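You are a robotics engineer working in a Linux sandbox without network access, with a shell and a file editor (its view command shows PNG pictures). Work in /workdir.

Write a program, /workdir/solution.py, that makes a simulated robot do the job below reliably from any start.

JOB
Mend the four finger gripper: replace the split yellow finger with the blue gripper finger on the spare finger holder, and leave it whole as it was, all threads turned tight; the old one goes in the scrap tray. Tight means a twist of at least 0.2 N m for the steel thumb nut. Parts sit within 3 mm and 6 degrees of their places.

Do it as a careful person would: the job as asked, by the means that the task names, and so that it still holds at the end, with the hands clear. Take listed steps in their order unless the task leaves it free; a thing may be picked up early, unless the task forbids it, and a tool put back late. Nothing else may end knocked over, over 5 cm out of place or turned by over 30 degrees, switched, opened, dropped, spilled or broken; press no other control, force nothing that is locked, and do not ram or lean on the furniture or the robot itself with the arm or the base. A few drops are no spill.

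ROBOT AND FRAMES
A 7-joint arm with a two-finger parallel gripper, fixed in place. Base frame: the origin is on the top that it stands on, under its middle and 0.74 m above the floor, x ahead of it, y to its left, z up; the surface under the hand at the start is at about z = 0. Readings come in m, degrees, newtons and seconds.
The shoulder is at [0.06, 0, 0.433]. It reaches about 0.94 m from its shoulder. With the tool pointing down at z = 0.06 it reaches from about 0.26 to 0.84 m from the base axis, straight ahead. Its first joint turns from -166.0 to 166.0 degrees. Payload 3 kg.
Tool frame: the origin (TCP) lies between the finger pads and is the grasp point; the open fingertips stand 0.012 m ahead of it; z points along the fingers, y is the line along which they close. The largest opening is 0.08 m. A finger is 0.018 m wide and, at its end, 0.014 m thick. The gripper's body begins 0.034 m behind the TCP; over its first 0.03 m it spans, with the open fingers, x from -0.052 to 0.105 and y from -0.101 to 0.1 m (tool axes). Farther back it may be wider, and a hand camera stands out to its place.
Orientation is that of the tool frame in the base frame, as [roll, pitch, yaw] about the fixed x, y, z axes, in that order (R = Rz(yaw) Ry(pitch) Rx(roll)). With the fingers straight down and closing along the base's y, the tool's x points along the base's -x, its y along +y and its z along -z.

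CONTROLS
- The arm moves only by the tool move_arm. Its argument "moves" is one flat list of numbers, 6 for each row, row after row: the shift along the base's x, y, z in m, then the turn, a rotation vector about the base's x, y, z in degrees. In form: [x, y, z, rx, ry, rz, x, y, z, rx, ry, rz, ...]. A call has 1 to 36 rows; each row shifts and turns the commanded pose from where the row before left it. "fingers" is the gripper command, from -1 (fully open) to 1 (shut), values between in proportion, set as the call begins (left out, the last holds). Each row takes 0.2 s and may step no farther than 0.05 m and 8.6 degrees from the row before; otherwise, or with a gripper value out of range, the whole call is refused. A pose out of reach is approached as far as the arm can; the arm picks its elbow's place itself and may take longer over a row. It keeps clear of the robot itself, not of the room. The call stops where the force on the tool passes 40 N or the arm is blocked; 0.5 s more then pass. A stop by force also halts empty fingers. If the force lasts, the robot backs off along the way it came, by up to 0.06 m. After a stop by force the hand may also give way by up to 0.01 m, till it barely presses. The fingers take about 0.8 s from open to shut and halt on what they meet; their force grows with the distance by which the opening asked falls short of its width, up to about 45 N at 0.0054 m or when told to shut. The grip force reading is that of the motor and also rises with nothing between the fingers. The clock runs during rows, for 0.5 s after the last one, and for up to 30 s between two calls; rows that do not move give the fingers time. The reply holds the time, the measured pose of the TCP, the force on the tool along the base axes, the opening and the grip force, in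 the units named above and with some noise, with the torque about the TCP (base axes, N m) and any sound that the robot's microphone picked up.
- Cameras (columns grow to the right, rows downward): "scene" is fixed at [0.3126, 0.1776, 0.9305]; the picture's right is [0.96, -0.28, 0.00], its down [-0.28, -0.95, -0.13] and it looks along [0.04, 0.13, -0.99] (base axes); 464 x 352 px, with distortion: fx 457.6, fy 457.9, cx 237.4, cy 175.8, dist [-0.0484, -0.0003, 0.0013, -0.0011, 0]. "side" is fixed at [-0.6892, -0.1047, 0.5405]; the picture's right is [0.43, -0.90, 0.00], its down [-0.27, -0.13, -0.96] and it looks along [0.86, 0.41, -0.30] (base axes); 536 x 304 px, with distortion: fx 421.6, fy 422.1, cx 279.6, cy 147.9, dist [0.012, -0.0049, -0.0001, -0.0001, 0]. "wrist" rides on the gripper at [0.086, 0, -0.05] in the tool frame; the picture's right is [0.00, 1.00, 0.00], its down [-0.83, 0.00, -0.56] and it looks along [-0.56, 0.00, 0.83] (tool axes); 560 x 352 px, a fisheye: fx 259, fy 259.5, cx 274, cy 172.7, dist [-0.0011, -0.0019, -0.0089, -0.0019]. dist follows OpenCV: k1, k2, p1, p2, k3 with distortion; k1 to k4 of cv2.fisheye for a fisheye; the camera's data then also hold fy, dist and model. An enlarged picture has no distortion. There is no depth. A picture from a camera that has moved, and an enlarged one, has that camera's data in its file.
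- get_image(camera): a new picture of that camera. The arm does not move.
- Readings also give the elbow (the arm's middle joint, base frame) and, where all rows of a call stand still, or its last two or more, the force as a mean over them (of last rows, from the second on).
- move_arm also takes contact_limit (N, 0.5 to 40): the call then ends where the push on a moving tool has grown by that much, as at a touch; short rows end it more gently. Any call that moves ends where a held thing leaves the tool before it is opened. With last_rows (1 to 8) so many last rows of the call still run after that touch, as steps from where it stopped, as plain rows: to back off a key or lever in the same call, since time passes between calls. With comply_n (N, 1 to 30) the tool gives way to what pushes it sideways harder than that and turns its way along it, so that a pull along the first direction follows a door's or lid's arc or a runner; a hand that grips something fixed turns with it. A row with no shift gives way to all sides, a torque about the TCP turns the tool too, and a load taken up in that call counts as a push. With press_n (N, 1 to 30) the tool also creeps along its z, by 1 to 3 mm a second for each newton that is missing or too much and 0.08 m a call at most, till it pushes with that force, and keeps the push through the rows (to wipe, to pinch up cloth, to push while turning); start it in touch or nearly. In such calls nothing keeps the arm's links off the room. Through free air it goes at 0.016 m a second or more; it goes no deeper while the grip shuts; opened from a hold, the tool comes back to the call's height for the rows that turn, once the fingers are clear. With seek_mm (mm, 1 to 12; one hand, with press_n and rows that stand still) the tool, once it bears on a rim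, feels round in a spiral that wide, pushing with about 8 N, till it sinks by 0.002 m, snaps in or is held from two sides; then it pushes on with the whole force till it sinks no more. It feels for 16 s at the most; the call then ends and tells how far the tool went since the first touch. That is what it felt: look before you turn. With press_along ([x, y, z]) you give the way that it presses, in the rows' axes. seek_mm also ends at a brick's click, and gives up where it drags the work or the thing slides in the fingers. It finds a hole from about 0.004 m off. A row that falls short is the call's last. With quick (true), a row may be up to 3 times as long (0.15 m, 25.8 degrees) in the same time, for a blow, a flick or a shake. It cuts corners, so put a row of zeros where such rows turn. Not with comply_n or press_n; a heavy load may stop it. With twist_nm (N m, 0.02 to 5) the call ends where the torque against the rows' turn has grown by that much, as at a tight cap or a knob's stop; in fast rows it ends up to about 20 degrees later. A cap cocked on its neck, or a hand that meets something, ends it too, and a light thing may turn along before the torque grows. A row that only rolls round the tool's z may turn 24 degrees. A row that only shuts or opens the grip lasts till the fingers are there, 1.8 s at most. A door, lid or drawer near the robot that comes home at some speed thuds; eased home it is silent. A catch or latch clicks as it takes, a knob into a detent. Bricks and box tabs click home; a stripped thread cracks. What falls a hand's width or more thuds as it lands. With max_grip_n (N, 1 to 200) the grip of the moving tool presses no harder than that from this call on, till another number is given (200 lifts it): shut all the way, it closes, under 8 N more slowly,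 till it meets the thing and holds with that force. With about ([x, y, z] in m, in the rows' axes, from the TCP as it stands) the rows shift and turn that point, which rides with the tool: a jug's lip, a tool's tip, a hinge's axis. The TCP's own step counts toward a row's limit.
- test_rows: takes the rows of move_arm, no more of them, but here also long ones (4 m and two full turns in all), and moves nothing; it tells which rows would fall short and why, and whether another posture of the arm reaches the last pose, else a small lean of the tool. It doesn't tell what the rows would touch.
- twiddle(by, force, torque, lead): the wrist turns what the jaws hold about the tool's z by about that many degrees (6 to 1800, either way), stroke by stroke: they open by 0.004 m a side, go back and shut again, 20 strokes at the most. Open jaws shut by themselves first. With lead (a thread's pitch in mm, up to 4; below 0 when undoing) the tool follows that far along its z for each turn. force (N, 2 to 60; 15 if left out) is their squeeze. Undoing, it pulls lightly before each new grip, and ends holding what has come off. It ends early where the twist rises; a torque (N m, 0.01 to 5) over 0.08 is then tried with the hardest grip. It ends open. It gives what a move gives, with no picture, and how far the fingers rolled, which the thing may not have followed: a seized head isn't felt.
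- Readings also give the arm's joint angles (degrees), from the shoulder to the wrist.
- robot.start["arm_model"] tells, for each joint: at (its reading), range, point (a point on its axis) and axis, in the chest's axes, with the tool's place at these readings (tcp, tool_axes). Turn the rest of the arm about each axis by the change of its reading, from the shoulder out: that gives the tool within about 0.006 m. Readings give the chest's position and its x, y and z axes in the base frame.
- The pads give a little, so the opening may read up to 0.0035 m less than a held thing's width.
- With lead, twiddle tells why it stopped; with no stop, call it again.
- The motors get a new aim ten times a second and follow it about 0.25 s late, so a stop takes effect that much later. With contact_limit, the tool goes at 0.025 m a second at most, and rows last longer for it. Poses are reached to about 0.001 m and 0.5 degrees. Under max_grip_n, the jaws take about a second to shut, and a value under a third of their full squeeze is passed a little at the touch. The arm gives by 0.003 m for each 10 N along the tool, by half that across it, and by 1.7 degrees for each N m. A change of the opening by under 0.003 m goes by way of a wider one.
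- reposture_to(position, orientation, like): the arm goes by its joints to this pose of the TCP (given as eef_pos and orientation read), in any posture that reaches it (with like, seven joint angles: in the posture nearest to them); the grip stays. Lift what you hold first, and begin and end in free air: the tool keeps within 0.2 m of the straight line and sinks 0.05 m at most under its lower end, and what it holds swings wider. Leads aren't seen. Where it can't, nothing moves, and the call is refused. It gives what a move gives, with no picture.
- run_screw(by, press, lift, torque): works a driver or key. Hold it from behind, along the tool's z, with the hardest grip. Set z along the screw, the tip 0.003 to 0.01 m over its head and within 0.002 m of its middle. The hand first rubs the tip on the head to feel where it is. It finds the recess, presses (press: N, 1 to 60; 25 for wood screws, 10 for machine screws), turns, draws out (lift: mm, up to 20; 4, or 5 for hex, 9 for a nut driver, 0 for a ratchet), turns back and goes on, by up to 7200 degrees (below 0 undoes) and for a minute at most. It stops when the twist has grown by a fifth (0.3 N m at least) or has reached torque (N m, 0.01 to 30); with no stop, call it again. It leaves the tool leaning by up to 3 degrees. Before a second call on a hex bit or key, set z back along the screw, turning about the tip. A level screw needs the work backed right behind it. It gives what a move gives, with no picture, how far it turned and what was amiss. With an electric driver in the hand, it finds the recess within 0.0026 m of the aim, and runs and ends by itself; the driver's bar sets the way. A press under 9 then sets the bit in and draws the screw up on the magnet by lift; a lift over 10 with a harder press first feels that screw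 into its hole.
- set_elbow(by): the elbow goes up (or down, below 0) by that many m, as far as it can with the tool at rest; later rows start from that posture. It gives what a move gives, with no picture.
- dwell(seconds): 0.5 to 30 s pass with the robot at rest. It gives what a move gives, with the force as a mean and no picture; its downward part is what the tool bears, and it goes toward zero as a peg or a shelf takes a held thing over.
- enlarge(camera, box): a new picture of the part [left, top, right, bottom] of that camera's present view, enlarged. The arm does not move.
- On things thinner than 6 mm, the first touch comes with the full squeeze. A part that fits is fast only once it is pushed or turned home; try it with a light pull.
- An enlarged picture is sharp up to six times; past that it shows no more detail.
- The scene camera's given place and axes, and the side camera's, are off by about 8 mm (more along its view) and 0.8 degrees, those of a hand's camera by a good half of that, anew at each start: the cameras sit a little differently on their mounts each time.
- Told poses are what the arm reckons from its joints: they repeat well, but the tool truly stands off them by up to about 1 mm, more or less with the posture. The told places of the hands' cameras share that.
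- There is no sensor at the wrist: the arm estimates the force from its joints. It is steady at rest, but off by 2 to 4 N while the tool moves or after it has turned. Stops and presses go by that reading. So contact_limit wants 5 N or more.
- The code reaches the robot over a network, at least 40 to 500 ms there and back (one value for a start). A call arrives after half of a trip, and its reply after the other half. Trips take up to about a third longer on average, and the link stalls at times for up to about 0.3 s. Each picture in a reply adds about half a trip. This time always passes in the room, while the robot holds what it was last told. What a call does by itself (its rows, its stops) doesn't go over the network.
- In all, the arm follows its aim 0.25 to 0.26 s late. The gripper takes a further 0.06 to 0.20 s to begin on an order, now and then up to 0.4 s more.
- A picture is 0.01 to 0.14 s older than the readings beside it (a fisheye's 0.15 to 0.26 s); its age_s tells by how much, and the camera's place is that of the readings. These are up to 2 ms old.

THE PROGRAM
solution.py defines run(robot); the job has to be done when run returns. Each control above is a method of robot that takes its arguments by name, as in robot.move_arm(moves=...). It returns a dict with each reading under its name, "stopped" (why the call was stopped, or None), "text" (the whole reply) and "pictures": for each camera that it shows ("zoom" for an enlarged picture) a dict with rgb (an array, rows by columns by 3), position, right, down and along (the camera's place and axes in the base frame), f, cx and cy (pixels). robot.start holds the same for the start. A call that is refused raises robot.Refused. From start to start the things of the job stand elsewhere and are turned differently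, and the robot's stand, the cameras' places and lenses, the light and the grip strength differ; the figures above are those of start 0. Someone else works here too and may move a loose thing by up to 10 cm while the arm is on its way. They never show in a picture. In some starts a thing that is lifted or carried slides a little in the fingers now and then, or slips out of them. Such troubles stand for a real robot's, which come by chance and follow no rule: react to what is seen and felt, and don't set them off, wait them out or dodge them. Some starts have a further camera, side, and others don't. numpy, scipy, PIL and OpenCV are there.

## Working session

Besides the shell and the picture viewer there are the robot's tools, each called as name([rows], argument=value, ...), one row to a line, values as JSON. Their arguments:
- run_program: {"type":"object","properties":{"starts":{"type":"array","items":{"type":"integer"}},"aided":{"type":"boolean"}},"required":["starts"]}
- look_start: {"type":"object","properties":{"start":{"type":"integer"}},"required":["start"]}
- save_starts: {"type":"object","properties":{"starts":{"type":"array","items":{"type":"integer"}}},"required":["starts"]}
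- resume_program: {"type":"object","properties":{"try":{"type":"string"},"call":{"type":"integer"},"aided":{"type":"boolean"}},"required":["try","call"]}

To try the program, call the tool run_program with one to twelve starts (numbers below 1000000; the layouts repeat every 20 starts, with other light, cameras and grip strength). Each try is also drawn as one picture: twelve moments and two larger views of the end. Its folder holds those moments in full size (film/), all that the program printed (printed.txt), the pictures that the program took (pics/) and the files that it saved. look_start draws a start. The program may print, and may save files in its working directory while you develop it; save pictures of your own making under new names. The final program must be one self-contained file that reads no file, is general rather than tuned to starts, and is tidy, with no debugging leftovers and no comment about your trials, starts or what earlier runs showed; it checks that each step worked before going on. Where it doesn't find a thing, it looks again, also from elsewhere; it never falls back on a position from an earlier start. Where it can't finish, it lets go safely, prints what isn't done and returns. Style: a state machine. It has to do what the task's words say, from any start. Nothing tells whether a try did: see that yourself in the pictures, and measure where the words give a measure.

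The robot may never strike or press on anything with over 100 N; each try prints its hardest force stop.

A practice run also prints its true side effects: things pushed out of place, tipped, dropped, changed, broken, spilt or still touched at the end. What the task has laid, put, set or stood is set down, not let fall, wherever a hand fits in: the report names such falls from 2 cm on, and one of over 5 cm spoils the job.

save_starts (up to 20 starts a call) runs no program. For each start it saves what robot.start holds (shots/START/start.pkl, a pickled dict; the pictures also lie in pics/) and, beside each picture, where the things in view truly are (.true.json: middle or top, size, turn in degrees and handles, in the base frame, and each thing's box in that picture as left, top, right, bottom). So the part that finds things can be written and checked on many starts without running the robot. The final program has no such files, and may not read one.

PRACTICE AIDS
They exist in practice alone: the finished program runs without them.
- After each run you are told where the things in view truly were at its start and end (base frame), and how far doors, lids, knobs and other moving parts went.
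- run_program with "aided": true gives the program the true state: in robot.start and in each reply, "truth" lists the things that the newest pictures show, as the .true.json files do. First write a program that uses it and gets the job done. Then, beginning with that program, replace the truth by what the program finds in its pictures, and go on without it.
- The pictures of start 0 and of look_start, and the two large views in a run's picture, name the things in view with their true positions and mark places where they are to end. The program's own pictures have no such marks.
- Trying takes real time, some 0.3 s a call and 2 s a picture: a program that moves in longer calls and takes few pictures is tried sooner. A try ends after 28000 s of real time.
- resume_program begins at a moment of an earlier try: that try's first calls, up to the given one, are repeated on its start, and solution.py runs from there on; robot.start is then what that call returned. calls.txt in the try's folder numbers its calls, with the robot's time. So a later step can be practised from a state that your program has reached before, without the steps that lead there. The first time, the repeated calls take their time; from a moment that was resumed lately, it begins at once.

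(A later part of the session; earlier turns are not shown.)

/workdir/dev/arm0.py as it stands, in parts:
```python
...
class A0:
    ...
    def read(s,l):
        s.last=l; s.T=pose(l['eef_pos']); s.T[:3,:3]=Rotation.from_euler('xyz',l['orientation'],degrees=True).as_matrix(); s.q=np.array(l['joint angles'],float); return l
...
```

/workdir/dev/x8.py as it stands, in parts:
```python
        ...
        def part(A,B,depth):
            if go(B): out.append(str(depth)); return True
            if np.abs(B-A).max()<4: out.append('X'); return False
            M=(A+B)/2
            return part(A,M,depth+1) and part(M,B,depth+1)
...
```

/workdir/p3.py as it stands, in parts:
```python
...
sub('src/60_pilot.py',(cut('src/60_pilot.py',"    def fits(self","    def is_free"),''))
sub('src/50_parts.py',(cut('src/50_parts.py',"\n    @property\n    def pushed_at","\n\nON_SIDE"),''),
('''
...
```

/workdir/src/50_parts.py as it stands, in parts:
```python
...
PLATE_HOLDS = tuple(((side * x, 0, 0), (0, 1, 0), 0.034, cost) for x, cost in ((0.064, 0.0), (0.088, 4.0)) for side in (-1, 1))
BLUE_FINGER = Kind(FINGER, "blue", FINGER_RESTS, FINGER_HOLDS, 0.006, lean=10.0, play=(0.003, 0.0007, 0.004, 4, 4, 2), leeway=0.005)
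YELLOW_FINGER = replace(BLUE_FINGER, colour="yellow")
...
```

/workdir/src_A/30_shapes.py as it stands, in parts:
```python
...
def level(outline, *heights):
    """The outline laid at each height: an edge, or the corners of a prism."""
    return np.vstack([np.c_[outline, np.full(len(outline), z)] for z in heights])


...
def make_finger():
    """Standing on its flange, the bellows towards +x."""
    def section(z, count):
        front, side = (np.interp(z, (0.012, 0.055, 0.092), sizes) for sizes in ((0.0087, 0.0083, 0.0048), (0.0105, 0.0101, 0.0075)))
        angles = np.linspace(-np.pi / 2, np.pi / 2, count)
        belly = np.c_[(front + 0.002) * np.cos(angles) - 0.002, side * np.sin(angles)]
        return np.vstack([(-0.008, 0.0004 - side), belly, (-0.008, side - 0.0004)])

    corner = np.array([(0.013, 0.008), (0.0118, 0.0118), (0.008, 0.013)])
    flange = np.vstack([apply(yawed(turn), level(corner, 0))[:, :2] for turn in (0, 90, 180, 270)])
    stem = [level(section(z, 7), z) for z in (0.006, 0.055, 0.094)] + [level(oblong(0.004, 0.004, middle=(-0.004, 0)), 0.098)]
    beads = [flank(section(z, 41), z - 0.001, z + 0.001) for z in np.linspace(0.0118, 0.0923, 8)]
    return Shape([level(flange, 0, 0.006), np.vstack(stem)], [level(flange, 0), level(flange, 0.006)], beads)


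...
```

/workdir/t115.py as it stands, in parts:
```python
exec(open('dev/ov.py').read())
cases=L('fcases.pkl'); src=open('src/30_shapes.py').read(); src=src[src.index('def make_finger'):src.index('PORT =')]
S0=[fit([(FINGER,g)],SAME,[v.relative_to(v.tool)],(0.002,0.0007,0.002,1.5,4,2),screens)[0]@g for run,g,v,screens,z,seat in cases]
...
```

```bash
cd /workdir && cat src/80_job.py
```

```text
# ---------------------------------------------------------------- the job

THREAD = 0.0075                     # length over which a nut runs on its stud
LEAD = 0.00125 * 2 * SWEEP / 360    # how far it runs in one stroke
STEP = 0.005                        # how far a part slides in its guides between two looks
NUDGES = [(0, 0), (0, 0.0008), (0, -0.0008), (0.0008, 0), (-0.0008, 0), (0, 0), *circle(0.0014, count=8), *circle(0.0023, count=12)]
GENTLE = 20.0                       # N with which the jaws meet a nut that cannot give way
TRIES = 40                          # searches for and grips on one part
TWIST = 0.45                        # N m; the reading is rough, so this is well over the 0.2 N m that are asked


class Job:
    """The state machine. Each state is a method that returns the next one."""

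    def __init__(self, robot):
        self.arm = Arm(robot)
        self.pilot = Pilot(self.arm, robot.start)
        self.eyes = Eyes(self.arm, self.pilot)
        self.tray = Part("scrap tray", SCRAP_TRAY, lost=True)
        self.planner = Planner(self.pilot, self.eyes, self.tray)
        self.parts, self.views = [], []     # the gripper's parts in the order of assembly; wide views not yet out of date
        self.scrap = self.spare = self.due = self.part = self.width = self.target = None
        self.raking = None                  # set while a finger is needed as a rake
        self.setbacks = 0
        self.shaken = self.inspected = False    # since the last inspection: something has fallen; nothing has been touched

    def run(self, state):
        while state:
            try:
                state = state()
            except Exception as trouble:
                print(f"{state.__name__}: {trouble}")
                if isinstance(trouble, Slipped):
                    self.forget_held()
                    self.shaken = True
                elif not isinstance(trouble, NoWay):
                    self.pilot.balked.append(self.pilot.goal)
                self.setbacks += 1
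                state = None if state == self.give_up else self.recover if self.setbacks < 25 else self.give_up

    def done(self, part):
        if part.lost or part is self.pilot.held:
            return False
        if part is self.scrap:
            inside = apply(inverse(self.tray.place) @ part.place, part.shape.vertices)
            return (np.abs(inside[:, :2]) < (0.074, 0.054)).all() and inside[:, 2].min() < 0.01
        return part.seated and (part.tight or part.kind is not THUMB_NUT)

    def blinded(self):
        """The plate, when it is held, covers the camera's view."""
        return self.pilot.held is not None and self.pilot.held.kind is RETAINER

    def forget_held(self):
        if part := self.pilot.held:
            part.place, part.lost, self.pilot.held = self.arm.tool @ self.pilot.grasp, True, None

    def landings(self, part, tool, grasp, width):
        """Cost and pose of the places where the part could go next, and the state that puts it there."""
        home = []
        if part is self.scrap:
            home = [(cost, place, self.set_down) for cost, place in self.planner.in_tray(part, tool, grasp, width)]
        elif part is self.due and not part.lost:
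            home = [(cost, place, self.insert) for cost, place in self.planner.on_seat(part, tool, grasp, width)]
        yield from home
        yield from ((cost + 6 * (part is self.due), place, self.set_down) for cost, place in self.planner.on_table(part, tool, grasp, width))

    def errands(self, cost, tool, width):
        """The cheapest places to put the part from this grip. It costs more to leave that open."""
        grasp = inverse(tool) @ self.part.place
        landings = list(islice(self.landings(self.part, tool, grasp, width), 3))
        return [(cost + extra, tool, grasp, width, place) for extra, place, *_ in landings + [(first[0] + 3, None) for first in landings[:1]]]

    def plans(self, cost, tool, grasp, width, place):
        """Choices for the pilot that begin with this grip on the part, and from which the arm can go straight on to the place."""
        part, planner = self.part, self.planner
        here, ways = [*planner.sweep(part, tool), self.over(part, part.place, grasp)], [[]]
        if place is not None:
            routes = self.pilot.routes(here[-1], self.over(part, place, grasp), (part, grasp))
            ways = [way + planner.sweep(part, place @ inverse(grasp)) for way in routes]
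        return [(cost + 0.3 * rank, planner.above(tool, None, 0.05), here + way, grasp, width) for rank, way in enumerate(ways)]

    def over(self, part, place, grasp):
        """The tool's pose at which the part, so gripped, is free above the place."""
        return self.planner.above(place @ inverse(grasp), (part, grasp), self.headroom(part, place) + 0.005)

    def headroom(self, part, place):
        """How far the part has to rise from this place to be free."""
        over_seat = apart(place, part.seat) < 0.015 and place[2, 3] > 0.05
        return max(0.015, part.seat[2, 3] + part.kind.entry + 0.012 - place[2, 3]) if over_seat else 0.015

    # States

    def survey(self):
        """Finds the gripper, the leaflet behind it and the bare table."""
        self.pilot.fixtures, self.pilot.parts, self.pilot.leaflet = [(STAND, SAME)], [], None
        base, split, view = self.eyes.find_base()
        self.views = self.eyes.map_bench(base, view)
        near, far = sorted(STUDS, key=lambda stud: np.linalg.norm(apply(base, (*stud, 0))[:2] - SHOULDER))
        self.scrap = Part("split yellow finger", YELLOW_FINGER, 0, slot_pose(split))
        self.spare = Part("spare blue finger", BLUE_FINGER, 0, slot_pose(split), lost=True)
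        parts = [self.scrap, self.spare, *(Part("blue finger", BLUE_FINGER, 0, slot_pose(slot)) for slot in SLOTS if slot != split),
                 Part("retainer plate", RETAINER, 1, pose((0, 0, PLATE_Z))),
                 Part("far spacer", RED_SPACER, 2, pose((*far, SPACER_Z))), Part("near spacer", RED_SPACER, 2, pose((*near, SPACER_Z))),
                 Part("near thumb nut", THUMB_NUT, 3, pose((*near, NUT_Z)), threaded=True),
                 Part("far thumb nut", THUMB_NUT, 3, pose((*far, NUT_Z)), threaded=True)]
        group = [(BODY, SAME)] + [(part.shape, part.seat) for part in parts if part is not self.spare]
        self.pilot.fixtures = [(STAND, SAME)] + [(shape, base @ place) for shape, place in group]
        self.eyes.calibrate(base, group, self.views)
        base = self.eyes.base
        for part in parts:
            part.seat = base @ part.seat
            part.place = None if part.lost else part.seat.copy()
        self.pilot.fixtures = [(STAND, SAME), (BODY, base)] + [(STUD, base @ pose((*stud, 0))) for stud in STUDS]
        self.parts, self.pilot.parts = parts, [self.tray, *parts]
        return self.choose

    def choose(self):
        """Decides what comes next: the lowest part that is not in order, or first whatever holds it down."""
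        if self.pilot.missing() and not self.blinded():
            return self.search
        self.views = []
        if self.planner.kept is None:
            self.planner.keep_room_for(next(part for part in self.parts if part.kind is RETAINER))
        self.due = next((part for part in self.parts if not self.done(part)), None)
        if self.pilot.held and self.raking and self.raking.part.pushes > 0 and not any(self.planner.grips(self.raking.part)):
            return self.rake
        self.raking = None
        if self.pilot.held:
            return self.carry
        if self.shaken or self.due is None:
            return self.finish if self.inspected and not self.shaken else self.inspect
        self.inspected = False
        covered = self.due.mounted or self.due is not self.scrap
        self.part = next((part for part in self.parts[::-1] if covered and part.layer > self.due.layer and part.mounted), self.due)
        self.part.tries += 1
        return self.reach if self.part.tries < TRIES else self.give_up

    def search(self):
        """Looks for a lost part, first where it was and then all round."""
        part = self.pilot.missing()[0]
        part.tries += 1
        centre = (self.eyes.base if part.place is None else part.place)[:3, 3]
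        tour, tried = [], []
        for radius, count, turn in ((0.2, 6, 0), (0.33, 8, -60)):
            tour += [(centre, turn), (centre, 60), *((apply(self.eyes.base, (*offset, 0)), turn) for offset in circle(radius, count=count))]
        for stop in [*self.views, *tour] if part.tries < TRIES else ():
            with suppress(NoWay):
                view = stop if isinstance(stop, View) else self.eyes.overview(*stop)
                for point in ([part.shape.middle(part.seat)] if part.mounted else []) + self.eyes.sightings(view, part)[:3]:
                    if sum(np.linalg.norm(point - other) < 0.02 for other in tried) < 3:
                        tried.append(point)
                        if self.eyes.examine(part, point):
                            return self.choose
        print(f"The {part.name} is nowhere to be found.")
        return self.give_up

    def reach(self):
        """Takes the open jaws round the part, by a grip from which it can also be put where it has to go.

        If there is no such grip on a loose part, a finger that stands free is taken instead, as a rake.
        """
        part, rake = self.part, self.spare if self.part is self.scrap else self.scrap
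        try:
            *_, grasp, self.width = self.pilot.go(in_order(in_order(islice(self.planner.grips(part), 40), self.errands), self.plans))
        except NoWay:
            if self.raking or part.mounted or part.pushes <= 0 or rake.mounted or tilt_of(rake.place) > 30:
                part.lost = True        # a new look may show it otherwise
                raise
            self.raking, self.part, part.pushes = Raking(self.planner, part), rake, part.pushes - 1
            return self.reach
        self.arm.spread(self.width + SLACK)
        if not self.eyes.watch(self.arm.look()) and self.pilot.missing() != [part]:
            return self.choose
        for _ in range(1 if part.mounted else 2):       # a loose part may be moved until the last moment
            if not self.eyes.confirm(part):
                raise Trouble(f"the {part.name} is not seen where it was")
            tool = self.gripping(part, grasp)
            self.arm.follow([at_height(tool, self.arm.tool[2, 3]), raised(tool, 0.032)])
        if not self.arm.feel(tool[2, 3], 0.003):
            part.lost = True
            raise Trouble(f"the jaws met something on their way round the {part.name}")
        if part.kind is THUMB_NUT and part.mounted and part is self.due and not part.tight:
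            return self.tighten
        return self.loosen if part.threaded else self.lift

    def gripping(self, part, grasp):
        """The tool's pose for the grip on the part as it is now seen, with the jaws' closing line level."""
        tool, hover = part.place @ inverse(grasp), self.arm.aim
        turn = 0 if part.round and abs(part.place[2, 2]) > 0.8 else wrap(heading(tool[:3, 1]) - heading(hover[:3, 1]))
        return pose(tool[:3, 3] - hover[:3, 3]) @ spun(hover, turn)

    def stroke(self, middle, way, **limits):
        """Turns the nut by one stroke, anticlockwise for way 1. True if a limit ended the stroke."""
        self.arm.move(spun(middle, -way * SWEEP), wait=1, fingers=1 - (self.width + 0.009) / 0.04)
        self.arm.move(wait=1, fingers=1.0, max_grip_n=GENTLE)
        stopped = self.arm.move(spun(middle, way * SWEEP), wait=1, max_grip_n=self.part.kind.squeeze, **limits)
        if abs(self.arm.opening - self.width) > 0.004:
            self.part.lost = True
            raise Trouble(f"the {self.part.name} is not between the jaws")
        return stopped

    def cramped(self, middle):
        """Whether the arm's posture, which creeps from stroke to stroke, leaves too little room for another."""
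        return self.pilot.ease(self.arm.joints[None], [self.arm.tool, *self.planner.sweep(self.part, middle)])[0] < 1

    def follows_pull(self):
        """Whether the gripped nut follows a light pull. If it doesn't, the hand lets up again."""
        start, z = self.arm.aim, self.arm.tool[2, 3]
        self.arm.move(raised(start, 0.0025), raised(start, 0.0025))
        if self.arm.tool[2, 3] - z > 0.0015:
            return True
        self.arm.move(start)
        return False

    def loosen(self):
        """Undoes a nut until it comes off the end of its stud."""
        nut, middle, start = self.part, self.arm.aim, self.part.place
        nut.tight, left = False, nut.seat[2, 3] + THREAD - start[2, 3]
        for rise in np.arange(1, 70) * LEAD:
            self.stroke(raised(middle, min(rise, left)), 1)
            nut.place = raised(start, min(rise, left))
            if rise > left - 0.0005 and self.follows_pull():
                nut.threaded, nut.place = False, raised(start, self.arm.tool[2, 3] - middle[2, 3])
                return self.lift
            if self.cramped(middle):
                return self.release
        nut.lost = True
        raise Trouble(f"the {nut.name} does not come loose")

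    def lift(self):
        """Grips the part and draws it straight up until it is free."""
        part, arm = self.part, self.arm
        arm.shut(part.kind.squeeze)
        if not -0.004 < arm.opening - self.width < 0.0025:
            part.lost = True
            raise Trouble(f"the jaws do not hold just the {part.name}")
        gripped, seated = arm.tool, part.seated
        self.pilot.held, self.pilot.grasp = part, inverse(gripped) @ part.place
        part.lost = abs(self.pilot.grasp[1, 2]) > 0.17 and not part.mounted      # gripped askew, it may have turned
        top = part.place[2, 3] + self.headroom(part, part.place)
        if part.kind is RETAINER and part.mounted:
            freed = self.slide(at_height(levelled(part.place), part.seat[2, 3]), top - part.seat[2, 3], 2 * STEP)
        else:
            freed = arm.feel(gripped[2, 3] + top - part.place[2, 3], 0.004, limit=10)
        if not freed:
            arm.feel(gripped[2, 3], 0.002)
            part.threaded = part.kind is THUMB_NUT and part.mounted
            self.forget_held()
            raise Trouble(f"the {part.name} does not come free")
        if part.kind is RETAINER and seated:
            self.pilot.grasp = self.eyes.locate_in_hand(self.eyes.look_at_hand())
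            offset = apply(gripped @ self.pilot.grasp @ inverse(part.seat), gripped[:3, 3]) - gripped[:3, 3]
            part.seat[:2, 3] += np.clip(offset[:2] / 2, -0.0007, 0.0007)
        return self.rake if self.raking else self.carry

    def rake(self):
        """Pushes the stuck part towards the open with the held finger, and comes back the same way."""
        part, arm, pilot = self.raking.part, self.arm, self.pilot
        pilot.grasp = self.eyes.locate_in_hand(self.eyes.look_at_hand())
        part.lost, left, part.pushes = True, part.pushes - 1, 0
        _, _, (first, last), place = pilot.go(self.raking.choices())
        part.pushes, self.shaken = left, True
        swept = np.vstack([apply(each, part.shape.cloud(0.005)) for each in (part.place, place)])
        for other in pilot.parts:
            if not (other.lost or other.mounted or other is pilot.held):
                other.lost = other.shape.gap(apply(inverse(other.place), swept)) < 0.02      # it may be pushed along
        arm.follow([raised(first, 0.04)])
        if not arm.feel(first[2, 3], 0.003):
            raise Trouble(f"the {pilot.held.name} met something on its way behind the {part.name}")
        arm.move(last, stride=0.003, contact_limit=8)
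        arm.move(first, stride=0.005, contact_limit=12)
        part.place = place
        return self.recover

    def carry(self):
        """Takes the held part over its next place, and checks that all is as expected there."""
        part, arm, grasp = self.pilot.held, self.arm, self.pilot.grasp
        *_, self.target, state = self.pilot.go((cost, self.over(part, place, grasp), self.planner.sweep(part, place @ inverse(grasp)), place, state)
                                               for cost, place, state in islice(self.landings(part, arm.tool, grasp, self.width), 60))
        if abs(arm.opening - self.width) > 0.005:
            raise Slipped(f"the {part.name} is no longer between the jaws")
        if state == self.set_down and not self.blinded():
            if not self.eyes.watch(arm.look()) or part is self.scrap and not self.eyes.confirm(self.tray):
                return self.choose
        return state

    def set_down(self):
        """Lowers the held part until the table or the tray takes it."""
        part, arm = self.pilot.held, self.arm
        if not part.lost:
            self.pilot.grasp = self.eyes.locate_in_hand(self.eyes.look_at_hand())
        put = self.target @ inverse(self.pilot.grasp)
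        hovers = part is not self.scrap and (part.shape.bottom(self.target) > 0.001 or tilt_of(self.target) > 2)
        arm.follow([at_height(put, arm.tool[2, 3]), raised(put, 0.1 if part.lost else 0.03)])
        if arm.feel(put[2, 3] + 0.004, 0.003) and arm.feel(put[2, 3] - 0.006 * (not hovers), 0.001) and not hovers:
            raise Trouble(f"nothing takes the weight of the {part.name}")
        if arm.tool[2, 3] > put[2, 3] + (0.02 if part.lost else 0.005):
            self.eyes.map.block(part.shape.middle(self.target))
            raise Trouble(f"something is in the way of the {part.name}")
        part.place, part.lost = self.target, hovers or part.lost
        return self.release

    def slide(self, line, end, step):
        """Moves the held part, kept level, up or down to the height `end` over the pose `line`. True if it gets there.

        Where the part catches, it backs off and tries again a little to the side. The plate turns in the jaws
        before a catch can be felt, so it is looked at after each step.
        """
        part, arm, pilot = self.pilot.held, self.arm, self.pilot
        way, nudges = np.sign(step), list(NUDGES)
        height, caught_at = self.extreme(line, 1), None
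        while nudges and way * (end - height) > 0:
            put = line @ inverse(pilot.grasp)
            if way < 0 and self.planner.tightness(part, put, self.width, part) is None:
                return False
            put = pose(line[:3, :2] @ nudges[0]) @ put
            shift, turn = difference(arm.aim, raised(put, height))
            if np.linalg.norm(shift) > 0.0003 or np.linalg.norm(turn) > 0.15:
                arm.move(at_height(arm.aim, put[2, 3] + height), raised(put, height), contact_limit=15)
            free = arm.feel(put[2, 3] + height + step, abs(step) / 4 + 1e-6, 6 if way < 0 else 10)
            turned = part.kind is RETAINER and self.eyes.moved_in_hand()
            if not turned and (free or way * (arm.tool[2, 3] - put[2, 3] - end) > 0):
                height += step
                if height > part.kind.entry + 0.001:
                    arm.trim()
                if caught_at is not None and way * (height - caught_at) > 0.003:
                    line, nudges, caught_at = pose(line[:3, :2] @ nudges[0]) @ line, list(NUDGES), None
            else:
                caught_at, nudges = self.extreme(line, -way), nudges[1:]
                height = caught_at - way * 0.002
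        return bool(nudges)

    def extreme(self, line, way):
        """By how much the held part's highest (way 1) or lowest point is higher than at the pose `line`."""
        now, there = (way * apply(place, self.pilot.held.shape.vertices)[:, 2] for place in (self.arm.tool @ self.pilot.grasp, line))
        return way * (now.max() - there.max())

    def insert(self):
        """Lowers the held part to its seat, or a nut to the start of its thread."""
        part, arm = self.pilot.held, self.arm
        view = self.eyes.look_at_hand(part.seat)
        self.pilot.grasp = self.eyes.locate_in_hand(view)
        line = self.target if self.blinded() else pose(self.eyes.seat_offset(view)) @ self.target
        put, rest = line @ inverse(self.pilot.grasp), THREAD * (part.kind is THUMB_NUT)
        arm.follow([at_height(put, arm.tool[2, 3]), raised(put, part.kind.entry + 0.012)])
        if not self.slide(line, rest + part.kind.leeway - 0.0002, -STEP):
            raise Trouble(f"the {part.name} does not go in")
        arm.feel(arm.tool[2, 3] - part.kind.leeway - 0.003, 0.001)
        if abs(self.extreme(self.target, -1) - rest) > part.kind.leeway:
            raise Trouble(f"the {part.name} does not come to rest on its seat")
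        part.place = raised(self.target, rest)
        return self.tighten if part.kind is THUMB_NUT else self.release

    def tighten(self):
        """Runs a nut down its stud, and on until it has withstood the twist three times.

        Weak jaws slip on the nut before the full twist is reached, so less is asked with each further stroke.
        """
        nut, arm = self.part, self.arm
        middle, start, left, firm = arm.aim, nut.place, nut.place[2, 3] - nut.seat[2, 3], 0
        if self.pilot.held:
            arm.move(spun(middle, -SWEEP))
        self.pilot.held = None
        for count in range(1, int(left / LEAD) + 20):
            drop, beyond = min(count * LEAD, left), count - left / LEAD
            twist = float(np.interp(beyond, (4, 12), (TWIST, 0.3)))
            firm += self.stroke(raised(middle, -drop), -1, twist_nm=twist, swing=4.3 if beyond > -2 else 8.51) and beyond > -1
            nut.threaded, nut.place = True, raised(start, -drop)
            if count == 3 and beyond < -8 and self.follows_pull():
                nut.threaded, self.pilot.held, self.pilot.grasp = False, nut, inverse(middle) @ start
                raise Trouble(f"the {nut.name} does not take to its thread")
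            if firm == 3:
                nut.place, nut.tight = nut.seat.copy(), True
                return self.release
            if count > 3 and not firm and self.cramped(middle):
                return self.release
        nut.lost = True
        raise Trouble(f"the {nut.name} does not get tight")

    def release(self):
        """Lets go, rises and looks whether the part stands as it should."""
        part, arm = self.part, self.arm
        self.pilot.held = None
        arm.spread(self.width + SLACK)
        if not arm.feel(arm.tool[2, 3] + 0.03, 0.004, limit=8):
            raise Trouble("the hand is caught")
        arm.follow([self.planner.above(arm.tool, None, 0.03)])
        if not part.lost:
            self.eyes.confirm(part)
        return self.choose

    def recover(self):
        """Backs straight out after a setback."""
        arm = self.arm
        if not self.pilot.held:
            arm.spread(max(arm.opening, (self.width or 0) + SLACK))
        arm.wary = not arm.feel(max(arm.tool[2, 3] + 0.01, 0.21), 0.004, limit=12) or arm.wary
        return self.choose if self.parts else self.survey

    def inspect(self):
        """Looks over the gripper from two sides, and into the tray."""
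        views = []
        for _ in range(2):
            self.pilot.go_to_see(apply(self.eyes.base, (0, 0, 0.1)), 0.22, (10, 30), views)
            views.append(self.arm.look())
            self.eyes.watch(views[-1])
        for part in self.parts:
            if part.mounted and not part.round:
                self.eyes.confirm(part, views)
        if self.due is None and not self.scrap.lost:
            self.pilot.go_to_see(self.scrap.shape.middle(self.scrap.place), 0.26, (10, 30), thing=self.scrap)
            self.eyes.confirm(self.tray)
            self.eyes.confirm(self.scrap)
        self.shaken, self.inspected = False, True
        return self.choose

    def finish(self):
        self.arm.follow([at_height(self.arm.tool, max(self.arm.tool[2, 3], 0.28))])
        print("Done: the spare finger is in, both nuts are tight and the split finger is in the scrap tray.")

    def give_up(self):
        """Puts down what is held, clears the hand and tells what is left."""
        arm, left = self.arm, [part.name for part in self.parts if not self.done(part)]
        print("Not done:", ", ".join(left) if left else "the last inspection" if self.parts else "the whole job")
        self.due = None
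        if self.pilot.held:
            with suppress(Trouble, arm.robot.Refused):
                self.carry()
            with suppress(Trouble):
                arm.feel(0.0, 0.002)
            arm.spread(self.width + SLACK)
        arm.feel(max(arm.tool[2, 3] + 0.01, 0.28), 0.004, limit=12)


def run(robot):
    job = Job(robot)
    job.run(job.survey)
```

```bash
cd /workdir && cp -r src src_1900 && python3 - <<'E'
import re
p='src/30_shapes.py'; s=open(p).read()
s=s.replace("[(0.013, 0.008), (0.0118, 0.0118), (0.008, 0.013)]","[(0.0132, 0.008), (0.012, 0.012), (0.008, 0.0132)]")
s=s.replace("[level(flange, 0), level(flange, 0.006)], beads","[level(flange, 0.002), level(flange, 0.006)], beads")
open(p,'w').write(s)
p='src/50_parts.py'; s=open(p).read()
s=s.replace("leeway=0.005)","leeway=0.0045)")
open(p,'w').write(s)
p='src/80_job.py'; s=open(p).read()
s=s.replace("(0.02 if part.lost else 0.005)","(0.02 if part.lost else part.kind.leeway + 0.002)")
open(p,'w').write(s)
E
diff -r src src_1900; python3 build.py; cat t114.py; (time python3 t114.py 0 > o1.txt 2>&1) & (time python3 t114.py 1 > o2.txt 2>&1); wait; tail -30 o1.txt; tail -30 o2.txt
```

```text
diff -r src/30_shapes.py src_1900/30_shapes.py
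127c127
<     corner = np.array([(0.0132, 0.008), (0.012, 0.012), (0.008, 0.0132)])
---
>     corner = np.array([(0.013, 0.008), (0.0118, 0.0118), (0.008, 0.013)])
131c131
<     return Shape([level(flange, 0, 0.006), np.vstack(stem)], [level(flange, 0.002), level(flange, 0.006)], beads)
---
>     return Shape([level(flange, 0, 0.006), np.vstack(stem)], [level(flange, 0), level(flange, 0.006)], beads)
diff -r src/50_parts.py src_1900/50_parts.py
27c27
< BLUE_FINGER = Kind(FINGER, "blue", FINGER_RESTS, FINGER_HOLDS, 0.006, lean=10.0, play=(0.003, 0.0007, 0.004, 4, 4, 2), leeway=0.0045)
---
> BLUE_FINGER = Kind(FINGER, "blue", FINGER_RESTS, FINGER_HOLDS, 0.006, lean=10.0, play=(0.003, 0.0007, 0.004, 4, 4, 2), leeway=0.005)
diff -r src/80_job.py src_1900/80_job.py
299c299
<         if arm.tool[2, 3] > put[2, 3] + (0.02 if part.lost else part.kind.leeway + 0.002):
---
>         if arm.tool[2, 3] > put[2, 3] + (0.02 if part.lost else 0.005):
unused names []
unused members []
longest line 148
exec(open('dev/ov.py').read())
import re,collections
R=collections.defaultdict(list); k=int(sys.argv[1])
for run in (sorted(glob.glob('runs/052_*'))+sorted(glob.glob('runs/054_*')))[k::2]:
    st=None
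    for l in open(run+'/log.txt'):
        m=re.search(r'\[(\d+) t\d+ cpu\d+\] (\w+) ([a-z ]*)',l)
        if m: st=(int(m[1]),m[2],m[3].strip()); first=True
        m=re.search(r'fit (confirm|locate_in_hand) \[(\d+)\] q ([\d.]+)',l)
        if m and first and (m[1],st[1]) in(('confirm','release'),('confirm','reach'),('locate_in_hand','set_down'),('locate_in_hand','insert')):
            first=False
            try: j=SN(run+'/s%04d_%s'%st[:2])
            except Exception as e: continue
            p=j.part; v=LV(run+'/v%04d.pkl'%int(m[2])); j.arm.tool=v.tool
            if m[1]=='confirm':
                j.pilot.held=None; was=p.seated
                if not p.mounted: continue
                ok=j.eyes.confirm(p,[v]); R[st[1:]].append((ok,was,p.seated,(p.place-p.seat)[2,3]*1000))
            else:
                try: g=j.eyes.locate_in_hand(v); s,t=difference(j.pilot.grasp,g); R[st[1:]].append((1,np.linalg.norm(s)*1000,s[2]*1000,np.linalg.norm(t)))
                except Trouble as e: print(run,st,e,m[3])
                if st[1]=='insert' and p.kind is not RETAINER: j.eyes.seat_offset(v)
np.set_printoptions(precision=1)
for k,r in R.items(): r=np.array(r,float); print(k,len(r),r.min(0),r.max(0))
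('reach', 'far thumb nut') 6 [1. 1. 1. 0.] [1. 1. 1. 0.]
('set_down', 'far thumb nut') 6 [ 1.   0.3 -0.7  0. ] [1.  0.8 0.2 0. ]
('reach', 'near thumb nut') 6 [1. 1. 1. 0.] [1. 1. 1. 0.]
('set_down', 'near thumb nut') 6 [ 1.   0.5 -0.7  0. ] [1.  1.3 0.2 0. ]
('reach', 'near spacer') 6 [1. 1. 1. 0.] [1. 1. 1. 0.]
('set_down', 'near spacer') 6 [ 1.   0.5 -0.5  0. ] [1.  1.7 1.3 0. ]
('reach', 'far spacer') 6 [ 1.  1.  1. -0.] [1. 1. 1. 0.]
('set_down', 'far spacer') 6 [ 1.   0.3 -0.3  0. ] [1.  1.8 1.2 0. ]
('reach', 'retainer plate') 6 [ 1.  1.  1. -0.] [1. 1. 1. 0.]
('set_down', 'retainer plate') 6 [ 1.  0. -0.  0.] [1.  0.1 0.  0.2]
('reach', 'split yellow finger') 6 [ 1.  1.  1. -0.] [1. 1. 1. 0.]
('set_down', 'split yellow finger') 7 [ 1.   1.8 -2.1  1.1] [1.  6.9 4.4 5.2]
('insert', 'spare blue finger') 13 [ 1.   1.1 -0.9  0.4] [1.  4.4 3.8 2.9]
('set_down', 'spare blue finger') 3 [ 1.   1.4 -1.1  0.7] [1.  2.7 2.  1.6]
('release', 'spare blue finger') 7 [1. 1. 1. 0.] [1. 1. 1. 0.]
('insert', 'retainer plate') 7 [ 1.   0.1 -0.9  0.1] [ 1.   1.3 -0.   0.4]
('release', 'retainer plate') 7 [ 1.  1.  1. -0.] [1. 1. 1. 0.]
('insert', 'far spacer') 7 [ 1.   0.3 -0.6  0. ] [1.  1.  0.1 0. ]
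('release', 'far spacer') 7 [ 1.  1.  1. -0.] [1. 1. 1. 0.]
('insert', 'near spacer') 7 [ 1.   0.2 -1.2  0. ] [1.  3.8 3.6 0. ]
('release', 'near spacer') 7 [ 1.  1.  1. -0.] [1. 1. 1. 0.]
('insert', 'near thumb nut') 7 [ 1.   0.4 -1.   0. ] [ 1.   1.4 -0.1  0. ]
('release', 'near thumb nut') 7 [1. 1. 1. 0.] [1. 1. 1. 0.]
('insert', 'far thumb nut') 7 [ 1.   0.5 -1.1  0. ] [ 1.   1.5 -0.4  0. ]
('release', 'far thumb nut') 7 [ 1.  1.  1. -0.] [1. 1. 1. 0.]
('reach', 'far thumb nut') 6 [ 1.  1.  1. -0.] [1. 1. 1. 0.]
('set_down', 'far thumb nut') 6 [ 1.   0.5 -1.3  0. ] [1.  1.3 0.1 0. ]
('reach', 'near thumb nut') 6 [ 1.  1.  1. -0.] [1. 1. 1. 0.]
('set_down', 'near thumb nut') 6 [ 1.   0.4 -1.   0. ] [1.  1.1 0.  0. ]
('reach', 'near spacer') 6 [ 1.  1.  1. -0.] [1. 1. 1. 0.]
('set_down', 'near spacer') 6 [ 1.   0.3 -0.5  0. ] [1.  1.2 1.  0. ]
('reach', 'far spacer') 6 [ 1.  1.  1. -0.] [1. 1. 1. 0.]
('set_down', 'far spacer') 6 [ 1.   0.4 -0.6  0. ] [1.  1.4 1.3 0. ]
('reach', 'retainer plate') 6 [ 1.  1.  1. -0.] [1. 1. 1. 0.]
('set_down', 'retainer plate') 6 [ 1.   0.  -0.1  0.1] [1.  0.2 0.  0.2]
('reach', 'split yellow finger') 6 [1. 1. 1. 0.] [1. 1. 1. 0.]
('set_down', 'split yellow finger') 5 [ 1.   1.1 -2.4  1.1] [ 1.   3.  -0.4  2. ]
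('insert', 'spare blue finger') 6 [ 1.   0.8 -0.6  0.7] [1.  4.  2.2 2.8]
('release', 'spare blue finger') 5 [1. 1. 1. 0.] [1. 1. 1. 0.]
('insert', 'retainer plate') 5 [ 1.   0.2 -0.6  0.1] [1.  6.1 6.  5.4]
('release', 'retainer plate') 5 [1. 1. 1. 0.] [1. 1. 1. 0.]
('insert', 'far spacer') 5 [ 1.   0.2 -0.4  0. ] [1. 1. 0. 0.]
('release', 'far spacer') 5 [ 1.  1.  1. -0.] [1. 1. 1. 0.]
('insert', 'near spacer') 5 [ 1.   0.4 -0.7  0. ] [ 1.   1.  -0.3  0. ]
('release', 'near spacer') 5 [ 1.  1.  1. -0.] [1. 1. 1. 0.]
('insert', 'near thumb nut') 5 [ 1.   0.6 -0.6  0. ] [ 1.   1.2 -0.4  0. ]
('release', 'near thumb nut') 5 [ 1.  1.  1. -0.] [1. 1. 1. 0.]
('insert', 'far thumb nut') 5 [ 1.   0.8 -1.   0. ] [ 1.   1.5 -0.6  0. ]
('release', 'far thumb nut') 5 [ 1.  1.  1. -0.] [1. 1. 1. 0.]
real	0m20.325s
user	0m19.711s
sys	0m0.385s

real	0m24.563s
user	0m25.405s
sys	0m0.425s
```

```bash
cd /workdir && cat src/60_pilot.py src/70_plans.py; nproc
```

```text
# ---------------------------------------------------------------- finding ways

SHOULDER = np.array([0.06, 0.0])
POST = np.array([-0.17, 0.175])     # upright behind the robot
HIGH = 0.34       # the hand is above everything on the bench
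LOW = 0.115       # the hand and its load are above any loose part
DROOP = 0.25      # slope by which a held part may sag in the jaws
EASE = 6.0        # degrees that a joint keeps from its limits


def folding(tool):
    """Cost of a pose that has the wrist so near the shoulder that the arm gets in its own way."""
    return np.interp(np.linalg.norm(apply(tool, (0, 0, -0.21)) - (*SHOULDER, 0.433)), (0.15, 0.25, 0.4), (6, 2.2, 0))


def arc(start, goal, spin, bulge):
    """Poses from start to goal that go round the robot, turning by a further `spin` degrees and bulging to the left."""
    first, last = (complex(*(end[:2, 3] - SHOULDER)) for end in (start, goal))
    turn = difference(start, goal)[1]
    count = int(max(np.hypot(apart(start, goal), 2 * bulge) / 0.013, np.linalg.norm(turn + spin * UP) / 6)) + 1
    steps = []
    for share in np.arange(count + 1) / count:
        point = first * (last / first) ** np.sin(share * np.pi / 2) ** 2
        point += 1j * np.exp(1j * np.angle(last - first)) * bulge * np.sin(share * np.pi)
        step = yawed(spin * share) @ pose(turn=turn * share) @ start
        step[:2, 3] = SHOULDER + (point.real, point.imag)
        steps.append(step)
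    return steps


class Pilot:
    """Knows what stands on the bench, and takes the hand from place to place clear of it."""

    def __init__(self, arm, start):
        self.arm, self.model = arm, Kinematics(start)
        self.fixtures, self.parts = [(STAND, SAME)], []
        self.leaflet = self.wall = None
        self.held, self.grasp = None, None      # the part in the jaws and its pose in the tool frame
        self.goal, self.balked = SAME, []       # the latest goal, and those that led to a setback

    def things(self, *but):
        known = [part for part in self.parts if (part.mounted or not part.lost) and part is not self.held and part not in but]
        return self.fixtures + [(part.shape, part.place) for part in known]

    def missing(self):
        return [part for part in self.parts if part.lost and part is not self.held]

    def gap(self, points, *but):
        """Distance from the points to the nearest thing, up to 3 cm."""
        things = self.things(*but) + ([] if self.leaflet is None else [(LEAFLET, self.leaflet)])
        columns = np.ascontiguousarray(points.T)
        return min(shape.gap((place[:3, :3].T @ (columns - place[:3, 3:])).T) for shape, place in things)

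    def hand(self, tool, opening):
        """Points on the palm and on the jaws."""
        return apply(tool, PALM.cloud(0.007)), np.vstack([apply(place, JAW.cloud(0.004)) for _, place in jaws(tool, opening)])

    def tightness(self, tool, opening, *but):
        """From 0 to 1, how tight the room is for the hand to come straight down to this pose; None if there is none."""
        palm, tips = self.hand(tool, opening)
        least = palm[:, 2].min()
        if tips[:, 2].min() < 0.0005:
            return None
        for rise in (0, 0.015, 0.03, 0.05, 0.07, 0.09, 0.12):
            least = min(least, self.gap(palm + rise * UP, *but))
            if least < (0.0002 if self.held else 0.0015) or self.gap(tips + (rise + 0.002) * UP, *but) < 0.002:
                return None
        return max(0.0, 1 - least / 0.02) ** 2

    def is_free(self, tool, load, *but):
        """Whether the hand may pass here with its load, a part and its pose in the tool frame."""
        points = self.hand(tool, 0.05 if load else self.arm.opening + 0.02)
        if load:
            cloud = apply(tool @ load[1], load[0].shape.cloud(0.005))
            slope = 0.8 if load[0].lost else DROOP
            points += (cloud - slope * np.linalg.norm(cloud[:, :2] - tool[:2, 3], axis=1, keepdims=True) * UP,)
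            but += (load[0],)
        points = np.vstack(points)
        return points[:, 2].min() > (HIGH - 0.045 if self.leaflet is None else LOW) and self.gap(points, *but) > 0.011

    @property
    def load(self):
        return self.held and (self.held, self.grasp)

    def routes(self, start, goal, load):
        """Free ways, the lowest first: straight up or down, across or round what is between, and straight to the goal.

        After them come those on which the hand turns the long way round.
        """
        turn = difference(start, goal)[1][2]
        for spin in (0, -360 * np.sign(turn))[:1 + (abs(turn) > 60)]:
            arcs = {bulge: arc(start, goal, spin, bulge) for bulge in (0, 0.1, -0.1)[:3 if apart(start, goal) > 0.1 else 1]}
            for z, bulge in product(np.arange(min(start[2, 3], goal[2, 3]), HIGH + 0.1, 0.012), list(arcs)):
                steps = [at_height(step, z) for step in arcs.get(bulge, ())]
                if steps and all(self.is_free(step, load) for first in (3, 1, 2, 0) for step in steps[first::4]):
                    del arcs[bulge]
                    yield [steps[0], *steps, steps[-1], goal]

    def link_room(self, joints):
        """The room that elbow, forearm and wrist have, on the scale of EASE."""
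        balls = self.model.links(joints)
        gaps = [balls[..., 2] - 0.03, np.linalg.norm(balls[..., :2] - POST, axis=2) - 0.025]
        if self.leaflet is not None:
            _, y, z = np.moveaxis(apply(inverse(self.leaflet), balls), -1, 0)
            gaps += [0.84 * y + 0.54 * z, apply(inverse(self.wall), balls)[..., 1] - 0.045]
        for shape, place in self.things():
            if shape in (FINGER, STAND):
                local = apply(inverse(place), balls)
                gaps.append(np.linalg.norm(local - np.clip(local, *shape.extent), axis=2))
        return np.minimum(400 * (np.min(gaps, (0, 2)) - LINK), 1000 * self.model.fold_room(joints))

    def ease(self, joints, poses):
        """For each posture, how well it keeps from limits, sudden swings and things while the tool follows the poses."""
        ease = np.full(len(joints), 99.0)
        for step in along(poses, 0.02, 6.5):
            if not (ease > 0).any():
                break
            moved, reached = self.model.solve(joints, step, 3)
            ease = np.minimum.reduce([ease, self.model.margin(moved), np.where(reached, 99, -99),
                                      25 - np.abs(moved - joints).max(1), self.link_room(moved)])
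            joints = moved
        return ease

    def direct_way(self, goal, onward):
        """A way to the goal, from which the arm can go on through `onward`, without a change of posture."""
        tool, joints = self.arm.tool, self.arm.joints[None]
        needed = np.clip(self.ease(joints, [tool, tool])[0] - 1, 0, EASE / 2 if self.held else EASE)
        return next((way for way in self.routes(tool, goal, self.load) if self.ease(joints, [tool, *way, *onward])[0] > needed), None)

    def can_swing(self, start, end, sag=0.0):
        """Whether arm and hand stay free as the joints go straight from start to end, also if the hand sags."""
        line = np.linspace(start, end, int(np.abs(end - start).max() / 6) + 12)
        room, tools = self.link_room(line), self.model.forward(line[1:-1])[0]
        return room.min() > min(0, room[0] - 1) and all(self.is_free(raised(tool, -sag), self.load) for tool in tools)

    def risen(self, joints):
        """How far the hand can easily go straight up from this posture while it is among things, and the posture then."""
        tool, best = self.model.tool_at(joints), (0.0, joints)
        for rise in np.arange(0.01, min(0.055, HIGH - 0.1 - tool[2, 3]), 0.01):
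            if self.ease(joints[None], [tool, raised(tool, rise)])[0] < EASE / 2:
                break
            best = rise, self.model.solve(joints[None], raised(tool, rise), 5)[0][0]
        return best

    def lifted(self, joints):
        """A posture near this one, and freely reached from it, that has the hand high up. None if there is none."""
        here = self.model.tool_at(joints)[:3, 3]
        if here[2] > HIGH - 0.02:
            return joints
        tries = np.random.default_rng(0).normal(joints, (8, 25, 8, 15, 8, 20, 1), (3000, 7))
        tries = tries[(self.model.margin(tries) > EASE) & (self.link_room(tries) > EASE)]
        early, end = (self.model.forward(joints + share * (tries - joints))[0][:, :3, 3] - here for share in (0.3, 1.0))
        order = np.argsort(8 * np.linalg.norm(early[:, :2], axis=1) + np.linalg.norm(end, axis=1) + 0.001 * np.linalg.norm(tries - joints, axis=1))
        return next((high for high in tries[order][here[2] + end[order, 2] > HIGH - 0.015][:30] if self.can_swing(joints, high)), None)

    def postures_for(self, goal, onward):
        """Postures at the goal from which the arm can go on through `onward`, the best first."""
        postures = self.model.postures(goal)
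        ease = self.ease(postures, [goal, goal, *onward])
        order = np.argsort(0.01 * np.abs(postures - self.arm.joints).max(1) + 0.05 * np.abs(postures[:, 2]) - np.minimum(ease, 18))
        return postures[order][ease[order] > EASE]

    def swing_to(self, joints):
        """Takes the joints straight to this posture, in steps too short for a detour. False if one is refused."""
        widest = np.abs(joints - self.arm.joints).max()
        steps = np.linspace(self.arm.joints, joints, int(widest / 15) + 2)[1:]
        return widest < 5 or all(self.arm.reposture(self.model.tool_at(step), step) for step in steps)

    def change_posture(self, goal, onward):
        """Goes to the goal by the joints, over two high postures, into one that suits `onward`. False if there is none."""
        arm = self.arm
        for joints in self.postures_for(goal, onward)[:20]:
            if not self.is_free(arm.tool, self.load):
                arm.follow(next(self.routes(arm.tool, arm.tool, self.load), [arm.tool])[:1])
            (rise, start), (_, end) = self.risen(arm.joints), self.risen(joints)
            if (top := self.lifted(start)) is None:
                break
            if (over := self.lifted(end)) is not None and self.can_swing(top, over, 0.04):
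                arm.follow([raised(arm.tool, rise)])
                if all(map(self.swing_to, (top, over, end))):
                    arm.follow([at_height(goal, arm.tool[2, 3]), goal])
                    return True
        return False

    def go(self, choices):
        """Goes to the first of the choices (cost, goal, onward poses, ...) that the arm can manage, and returns that choice.

        Each earlier setback near a goal counts as a further cost. So does a change of posture,
        a high one with a part in the jaws: from up there it would fall far.
        """
        def ways(cost, goal, *rest):
            doubt = sum(2.0 for shift, turn in (difference(goal, other) for other in self.balked)
                        if np.linalg.norm(shift) < 0.03 and np.linalg.norm(turn) < 12)
            return [(cost + doubt + extra, extra, (cost, goal, *rest)) for extra in (0.0, 5.0 if self.held else 0.6)]

        for _, reposture, choice in in_order(choices, ways):
            self.goal = choice[1]
            if reposture:
                if self.change_posture(*choice[1:3]):
                    return choice
            elif way := self.direct_way(*choice[1:3]):
                self.arm.follow(way)
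                return choice
        raise NoWay("the arm has no way to get there")

    def go_to_see(self, point, distance, leans, earlier=(), thing=None):
        """Takes the camera to where it has a clear view of the point, from another side than in the earlier views."""
        choices = []
        target = point + 0.012 * np.vstack([np.eye(3), -np.eye(3)[:2]])
        present = heading(self.arm.tool[:3, 0])
        slope = 0.36 if self.held and self.held.shape is FINGER else 0.0        # its flange is in the middle of the picture
        for turn, lean in product((0, 35, -35, 70, -70, 105, -105, 140, -140, 180), leans):
            for further in np.arange(0, 0.3, 0.025):
                tool = self.arm.facing(point, present + turn, lean, distance + further, slope)
                if self.is_free(tool, self.load):
                    view = View(self.arm.wrist_picture, tool @ self.arm.mount)
                    screens = self.things(thing) + ([(self.held.shape, tool @ self.grasp)] if self.held else [])
                    likeness = max([unit(point - view.eye) @ unit(point - other.eye) for other in earlier], default=0)
                    cost = 2 * view.hidden(target, screens, 0).mean() + 8 * max(0, likeness - 0.8) + abs(turn) / 200 + 5 * further
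                    choices.append((cost + folding(tool), tool, [raised(tool, 0.05)]))
                    break
        self.go(sorted(choices, key=HEAD))


# ---------------------------------------------------------------- choosing grips and places

SLACK = 0.014     # by how much the jaws open wider than a part
SWEEP = 34.0      # degrees that the hand turns a nut to either side


def tip_depth(lean):
    """How far the jaws reach below the grasp point."""
    return 0.012 * np.cos(np.radians(lean)) + 0.009 * abs(np.sin(np.radians(lean)))


class Planner:
    """Lists ways to grip a part and to put it down, each with a cost, the cheapest first."""

    def __init__(self, pilot, eyes, tray):
        self.pilot, self.eyes, self.tray = pilot, eyes, tray
        self.kept = None        # place on the table that is kept free for the plate

    def keep_room_for(self, plate):
        for _, tool, width in self.grips(plate):
            grasp = inverse(tool) @ plate.place
            for _, place in islice(self.on_table(plate, tool, grasp, width), 20):
                put = place @ inverse(grasp)
                if len(self.pilot.postures_for(raised(put, 0.12), [put])):
                    self.kept = place
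                    return

    def inward(self, part):
        """The hand's yaw at a stud: with the camera over the gripper, the palm leans clear of its fingers."""
        return heading(self.eyes.base[:3, 3] - part.seat[:3, 3])

    def above(self, tool, load, least):
        """The pose over `tool`, at least `least` higher, at which hand and load are above all loose parts."""
        lowest = min(points[:, 2].min() for points in self.pilot.hand(tool, 0))
        if load:
            sag = DROOP * apart(tool, tool @ load[1]) * 1.5
            least, lowest = least + sag, min(lowest, load[0].shape.bottom(tool @ load[1]) - sag)
        return raised(tool, max(least, LOW + 0.004 - lowest))

    def sweep(self, part, tool):
        """The poses that the hand goes through if it turns the part here."""
        at_stud = part.kind is THUMB_NUT and apart(tool, part.seat) < 0.015
        return [tool, spun(tool, SWEEP), spun(tool, -SWEEP), tool] if at_stud else [tool]

    def tightness(self, part, tool, width, *but):
        """The tightest of the hand's poses when it works on the part here; None if there is no room."""
        if part is self.pilot.held:
            tool = raised(tool, 0.003)      # if it has slid in the jaws, they may touch down just before it does
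        tight = self.pilot.tightness(tool, width + SLACK, *but)
        for step in along(self.sweep(part, tool)[:3], 1, 5) if tight is not None else ():
            if self.pilot.gap(self.pilot.hand(step, 0)[0], *but) < 0.0035:
                return None
        return tight

    def grips(self, part, limit=np.inf):
        """Cost, tool pose and width of each free grip on the part that costs less than the limit."""
        place, to_turn_over, options = part.place, part.to_turn_over, []
        cloud, lying = apply(place, part.shape.cloud(0.005)), abs(place[2, 2]) <= 0.8
        usual = self.inward(part) if part.round else heading(SHOULDER - place[:2, 3])
        leans = (-26, -15, 35, 46, 0, 18) if to_turn_over else part.kind.lean + np.arange(-50, 41, 5)
        makeshifts = list(product((0, 15, -15)[:1 + 2 * lying], (False, True)[:2 - part.mounted]))
        for point, closing, width, cost in part.kind.holds:
            centre = apply(place, point)
            bottom = cloud[np.linalg.norm(cloud[:, :2] - centre[:2], axis=1) < 0.02, 2].min()
            if closing is None and not lying:
                yaws = usual + np.arange(0, 360, 180 if part.mounted else 7.5)
            else:
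                line = unit(np.cross(place[:3, 2], UP)) if closing is None else place[:3, :3] @ closing
                yaws = heading(line) + np.array((90, -90) if abs(line[2]) < 0.4 else ())
            for (column, yaw), (row, lean), (skew, shallow) in product(enumerate(yaws), enumerate(leans), makeshifts):
                tips = centre[2] - 0.0025 if shallow else bottom + 0.0012
                tool = hand_pose((*centre[:2], max(centre[2] + part.kind.rise * (not to_turn_over), tips + tip_depth(lean))), yaw + skew, lean)
                awkward = abs(wrap(yaw - usual)) / 120 + 4 * (len(yaws) > 2 and column % 4 > 0) + MAKESHIFT * (bool(skew) + 1.1 * shallow)
                if not to_turn_over:
                    behind = (part.shape.middle(place) - centre)[:2] @ tool[:2, 0] < -0.03
                    awkward += abs(abs(lean) - part.kind.lean) / 10 + 1.5 * (lean < 0) + 2 * behind + 4 * (row % 2)
                options.append((cost + awkward, tool, width + 0.0015 * (skew != 0)))

        def if_free(cost, tool, width):
            tight = self.tightness(part, tool, width, part if to_turn_over else None)
            if tight is not None and len(self.pilot.postures_for(self.above(tool, None, 0.05), self.sweep(part, tool))):
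                yield cost + tight, tool, width

        return in_order(sorted((option for option in options if option[0] < limit), key=HEAD), if_free)

    def with_room(self, part, grasp, width, options, gap=0.0, weight=1.0):
        """Those of the options (cost, place) at which the part keeps `gap` from other things and the hand has room."""
        def if_free(cost, place):
            if not gap or self.pilot.gap(apply(raised(place, 0.005), part.shape.cloud(0.005)), part) >= gap:
                if (tight := self.tightness(part, place @ inverse(grasp), width, part)) is not None:
                    yield cost + weight * tight, place

        return in_order(sorted(options, key=HEAD), if_free)

    def on_seat(self, part, tool, grasp, width):
        if tilt_of(tool @ grasp) > 30:
            return []
        options = [(0.0, part.seat)]
        if part.round:
            turn = self.inward(part) - heading((part.seat @ inverse(grasp))[:3, 0])
            options = [(extra / 180, spun(part.seat, turn + extra)) for extra in (0, 180)]
        return self.with_room(part, grasp, width, options)

    def in_tray(self, part, tool, grasp, width):
        options, held = [], tool @ grasp
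        for spin in range(-180, 180, 30):
            place = spun(levelled(held) if tilt_of(held) < 30 else held, spin)
            place = pose(self.tray.place[:3, 3] - part.shape.middle(place)) @ place
            options.append((abs(spin) / 90, raised(place, TRAY_FLOOR - part.shape.bottom(place))))
        return self.with_room(part, grasp, width, options, 0.004)

    def on_table(self, part, tool, grasp, width):
        """Places on the bare table near by. A part that lies wrongly comes to rest one quarter turn nearer to upright.

        If this grip doesn't allow for that, it is moved as it lies, to where there is room for a better one.
        """
        held = tool @ grasp
        turned = self.turned_over(part, tool, grasp, width) if tilt_of(held) > 30 else None
        rest = self.lowered(part, held if tilt_of(held) > 30 else levelled(held), grasp, width, -0.002) if turned is None else turned
        steps = np.arange(-0.4, 0.41, 0.02)
        spots = apply(self.eyes.base, [(x, y, 0) for x in steps for y in steps]) * (1, 1, 0)
        costs = 7 * np.linalg.norm(spots[:, :2] - held[:2, 3], axis=1)
        costs += 12 * np.maximum(0, 0.12 - np.linalg.norm(spots - self.tray.place[:3, 3], axis=1))
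        if turned is None and tilt_of(held) > 30:
            costs += 6 + 100 * np.maximum(0, 0.06 - np.linalg.norm(spots[:, :2] - part.place[:2, 3], axis=1))
        if part.shape is FINGER:
            costs += 30 * np.maximum(0, 0.18 - np.linalg.norm(spots - self.eyes.base[:3, 3], axis=1))
        if part.kind is not RETAINER:
            costs += 8 * np.maximum(0, apply(inverse(self.pilot.leaflet), spots)[:, 1] - 0.12)      # away from the table's edge
            if self.kept is not None:
                beside = (np.abs(apply(inverse(self.kept), spots)[:, :2]) - (0.102, 0.045)).max(1)
                costs += np.interp(beside, (0.035, 0.04, 0.1), (5, 1, 0))
        options = []
        for spin in (0, 30, -30, 60, -60, 90, -90):
            place = pose((*-rest[:2, 3], 0)) @ spun(rest, spin)
            room = self.eyes.map.room(apply(place, part.shape.vertices[::3]) + spots[:, None]).min(1)
            reach = np.linalg.norm(spots[:, :2] + (place @ inverse(grasp))[:2, 3] - SHOULDER, axis=1)
            total = costs + abs(spin) / 90 + 30 * np.maximum(0, 0.05 - room) + 15 * np.maximum(0, np.abs(reach - 0.5) - 0.12)
            options += [(total[i], pose(spots[i]) @ place) for i in np.flatnonzero((room > 0.012) & (np.abs(reach - 0.52) < 0.24))]
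        return self.with_room(part, grasp, width, options, 0.02 if part.kind is RETAINER else 0.029, weight=6.0)

    def lowered(self, part, place, grasp, width, margin):
        """The held part's pose, taken down until it, the palm or, but for the margin, the jaws meet the table."""
        palm, tips = self.pilot.hand(place @ inverse(grasp), width + SLACK)
        return raised(place, -min(part.shape.bottom(place), palm[:, 2].min() - 0.0035, tips[:, 2].min() - margin))

    def turned_over(self, part, tool, grasp, width):
        """The pose just over the table from which the part, let go, settles a quarter turn nearer to upright."""
        wanted = 90 if tilt_of(tool @ grasp) > 135 else 0
        lean = np.degrees(np.arctan2(tool[2, 0], -tool[2, 2]))
        options = []
        for new_lean in range(-60, 81, 2):
            place = self.lowered(part, tool @ pose(turn=(0, new_lean - lean, 0)) @ grasp, grasp, width, 0.001)
            short, fall = abs(tilt_of(place) - wanted), part.shape.bottom(place)
            if short < (3 if part.shape is FINGER else 20 if wanted == 0 else 14) and fall < 0.007:
                options.append((short + 1500 * fall, place))
        return min(options, key=HEAD, default=(0, None))[1]
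2
```

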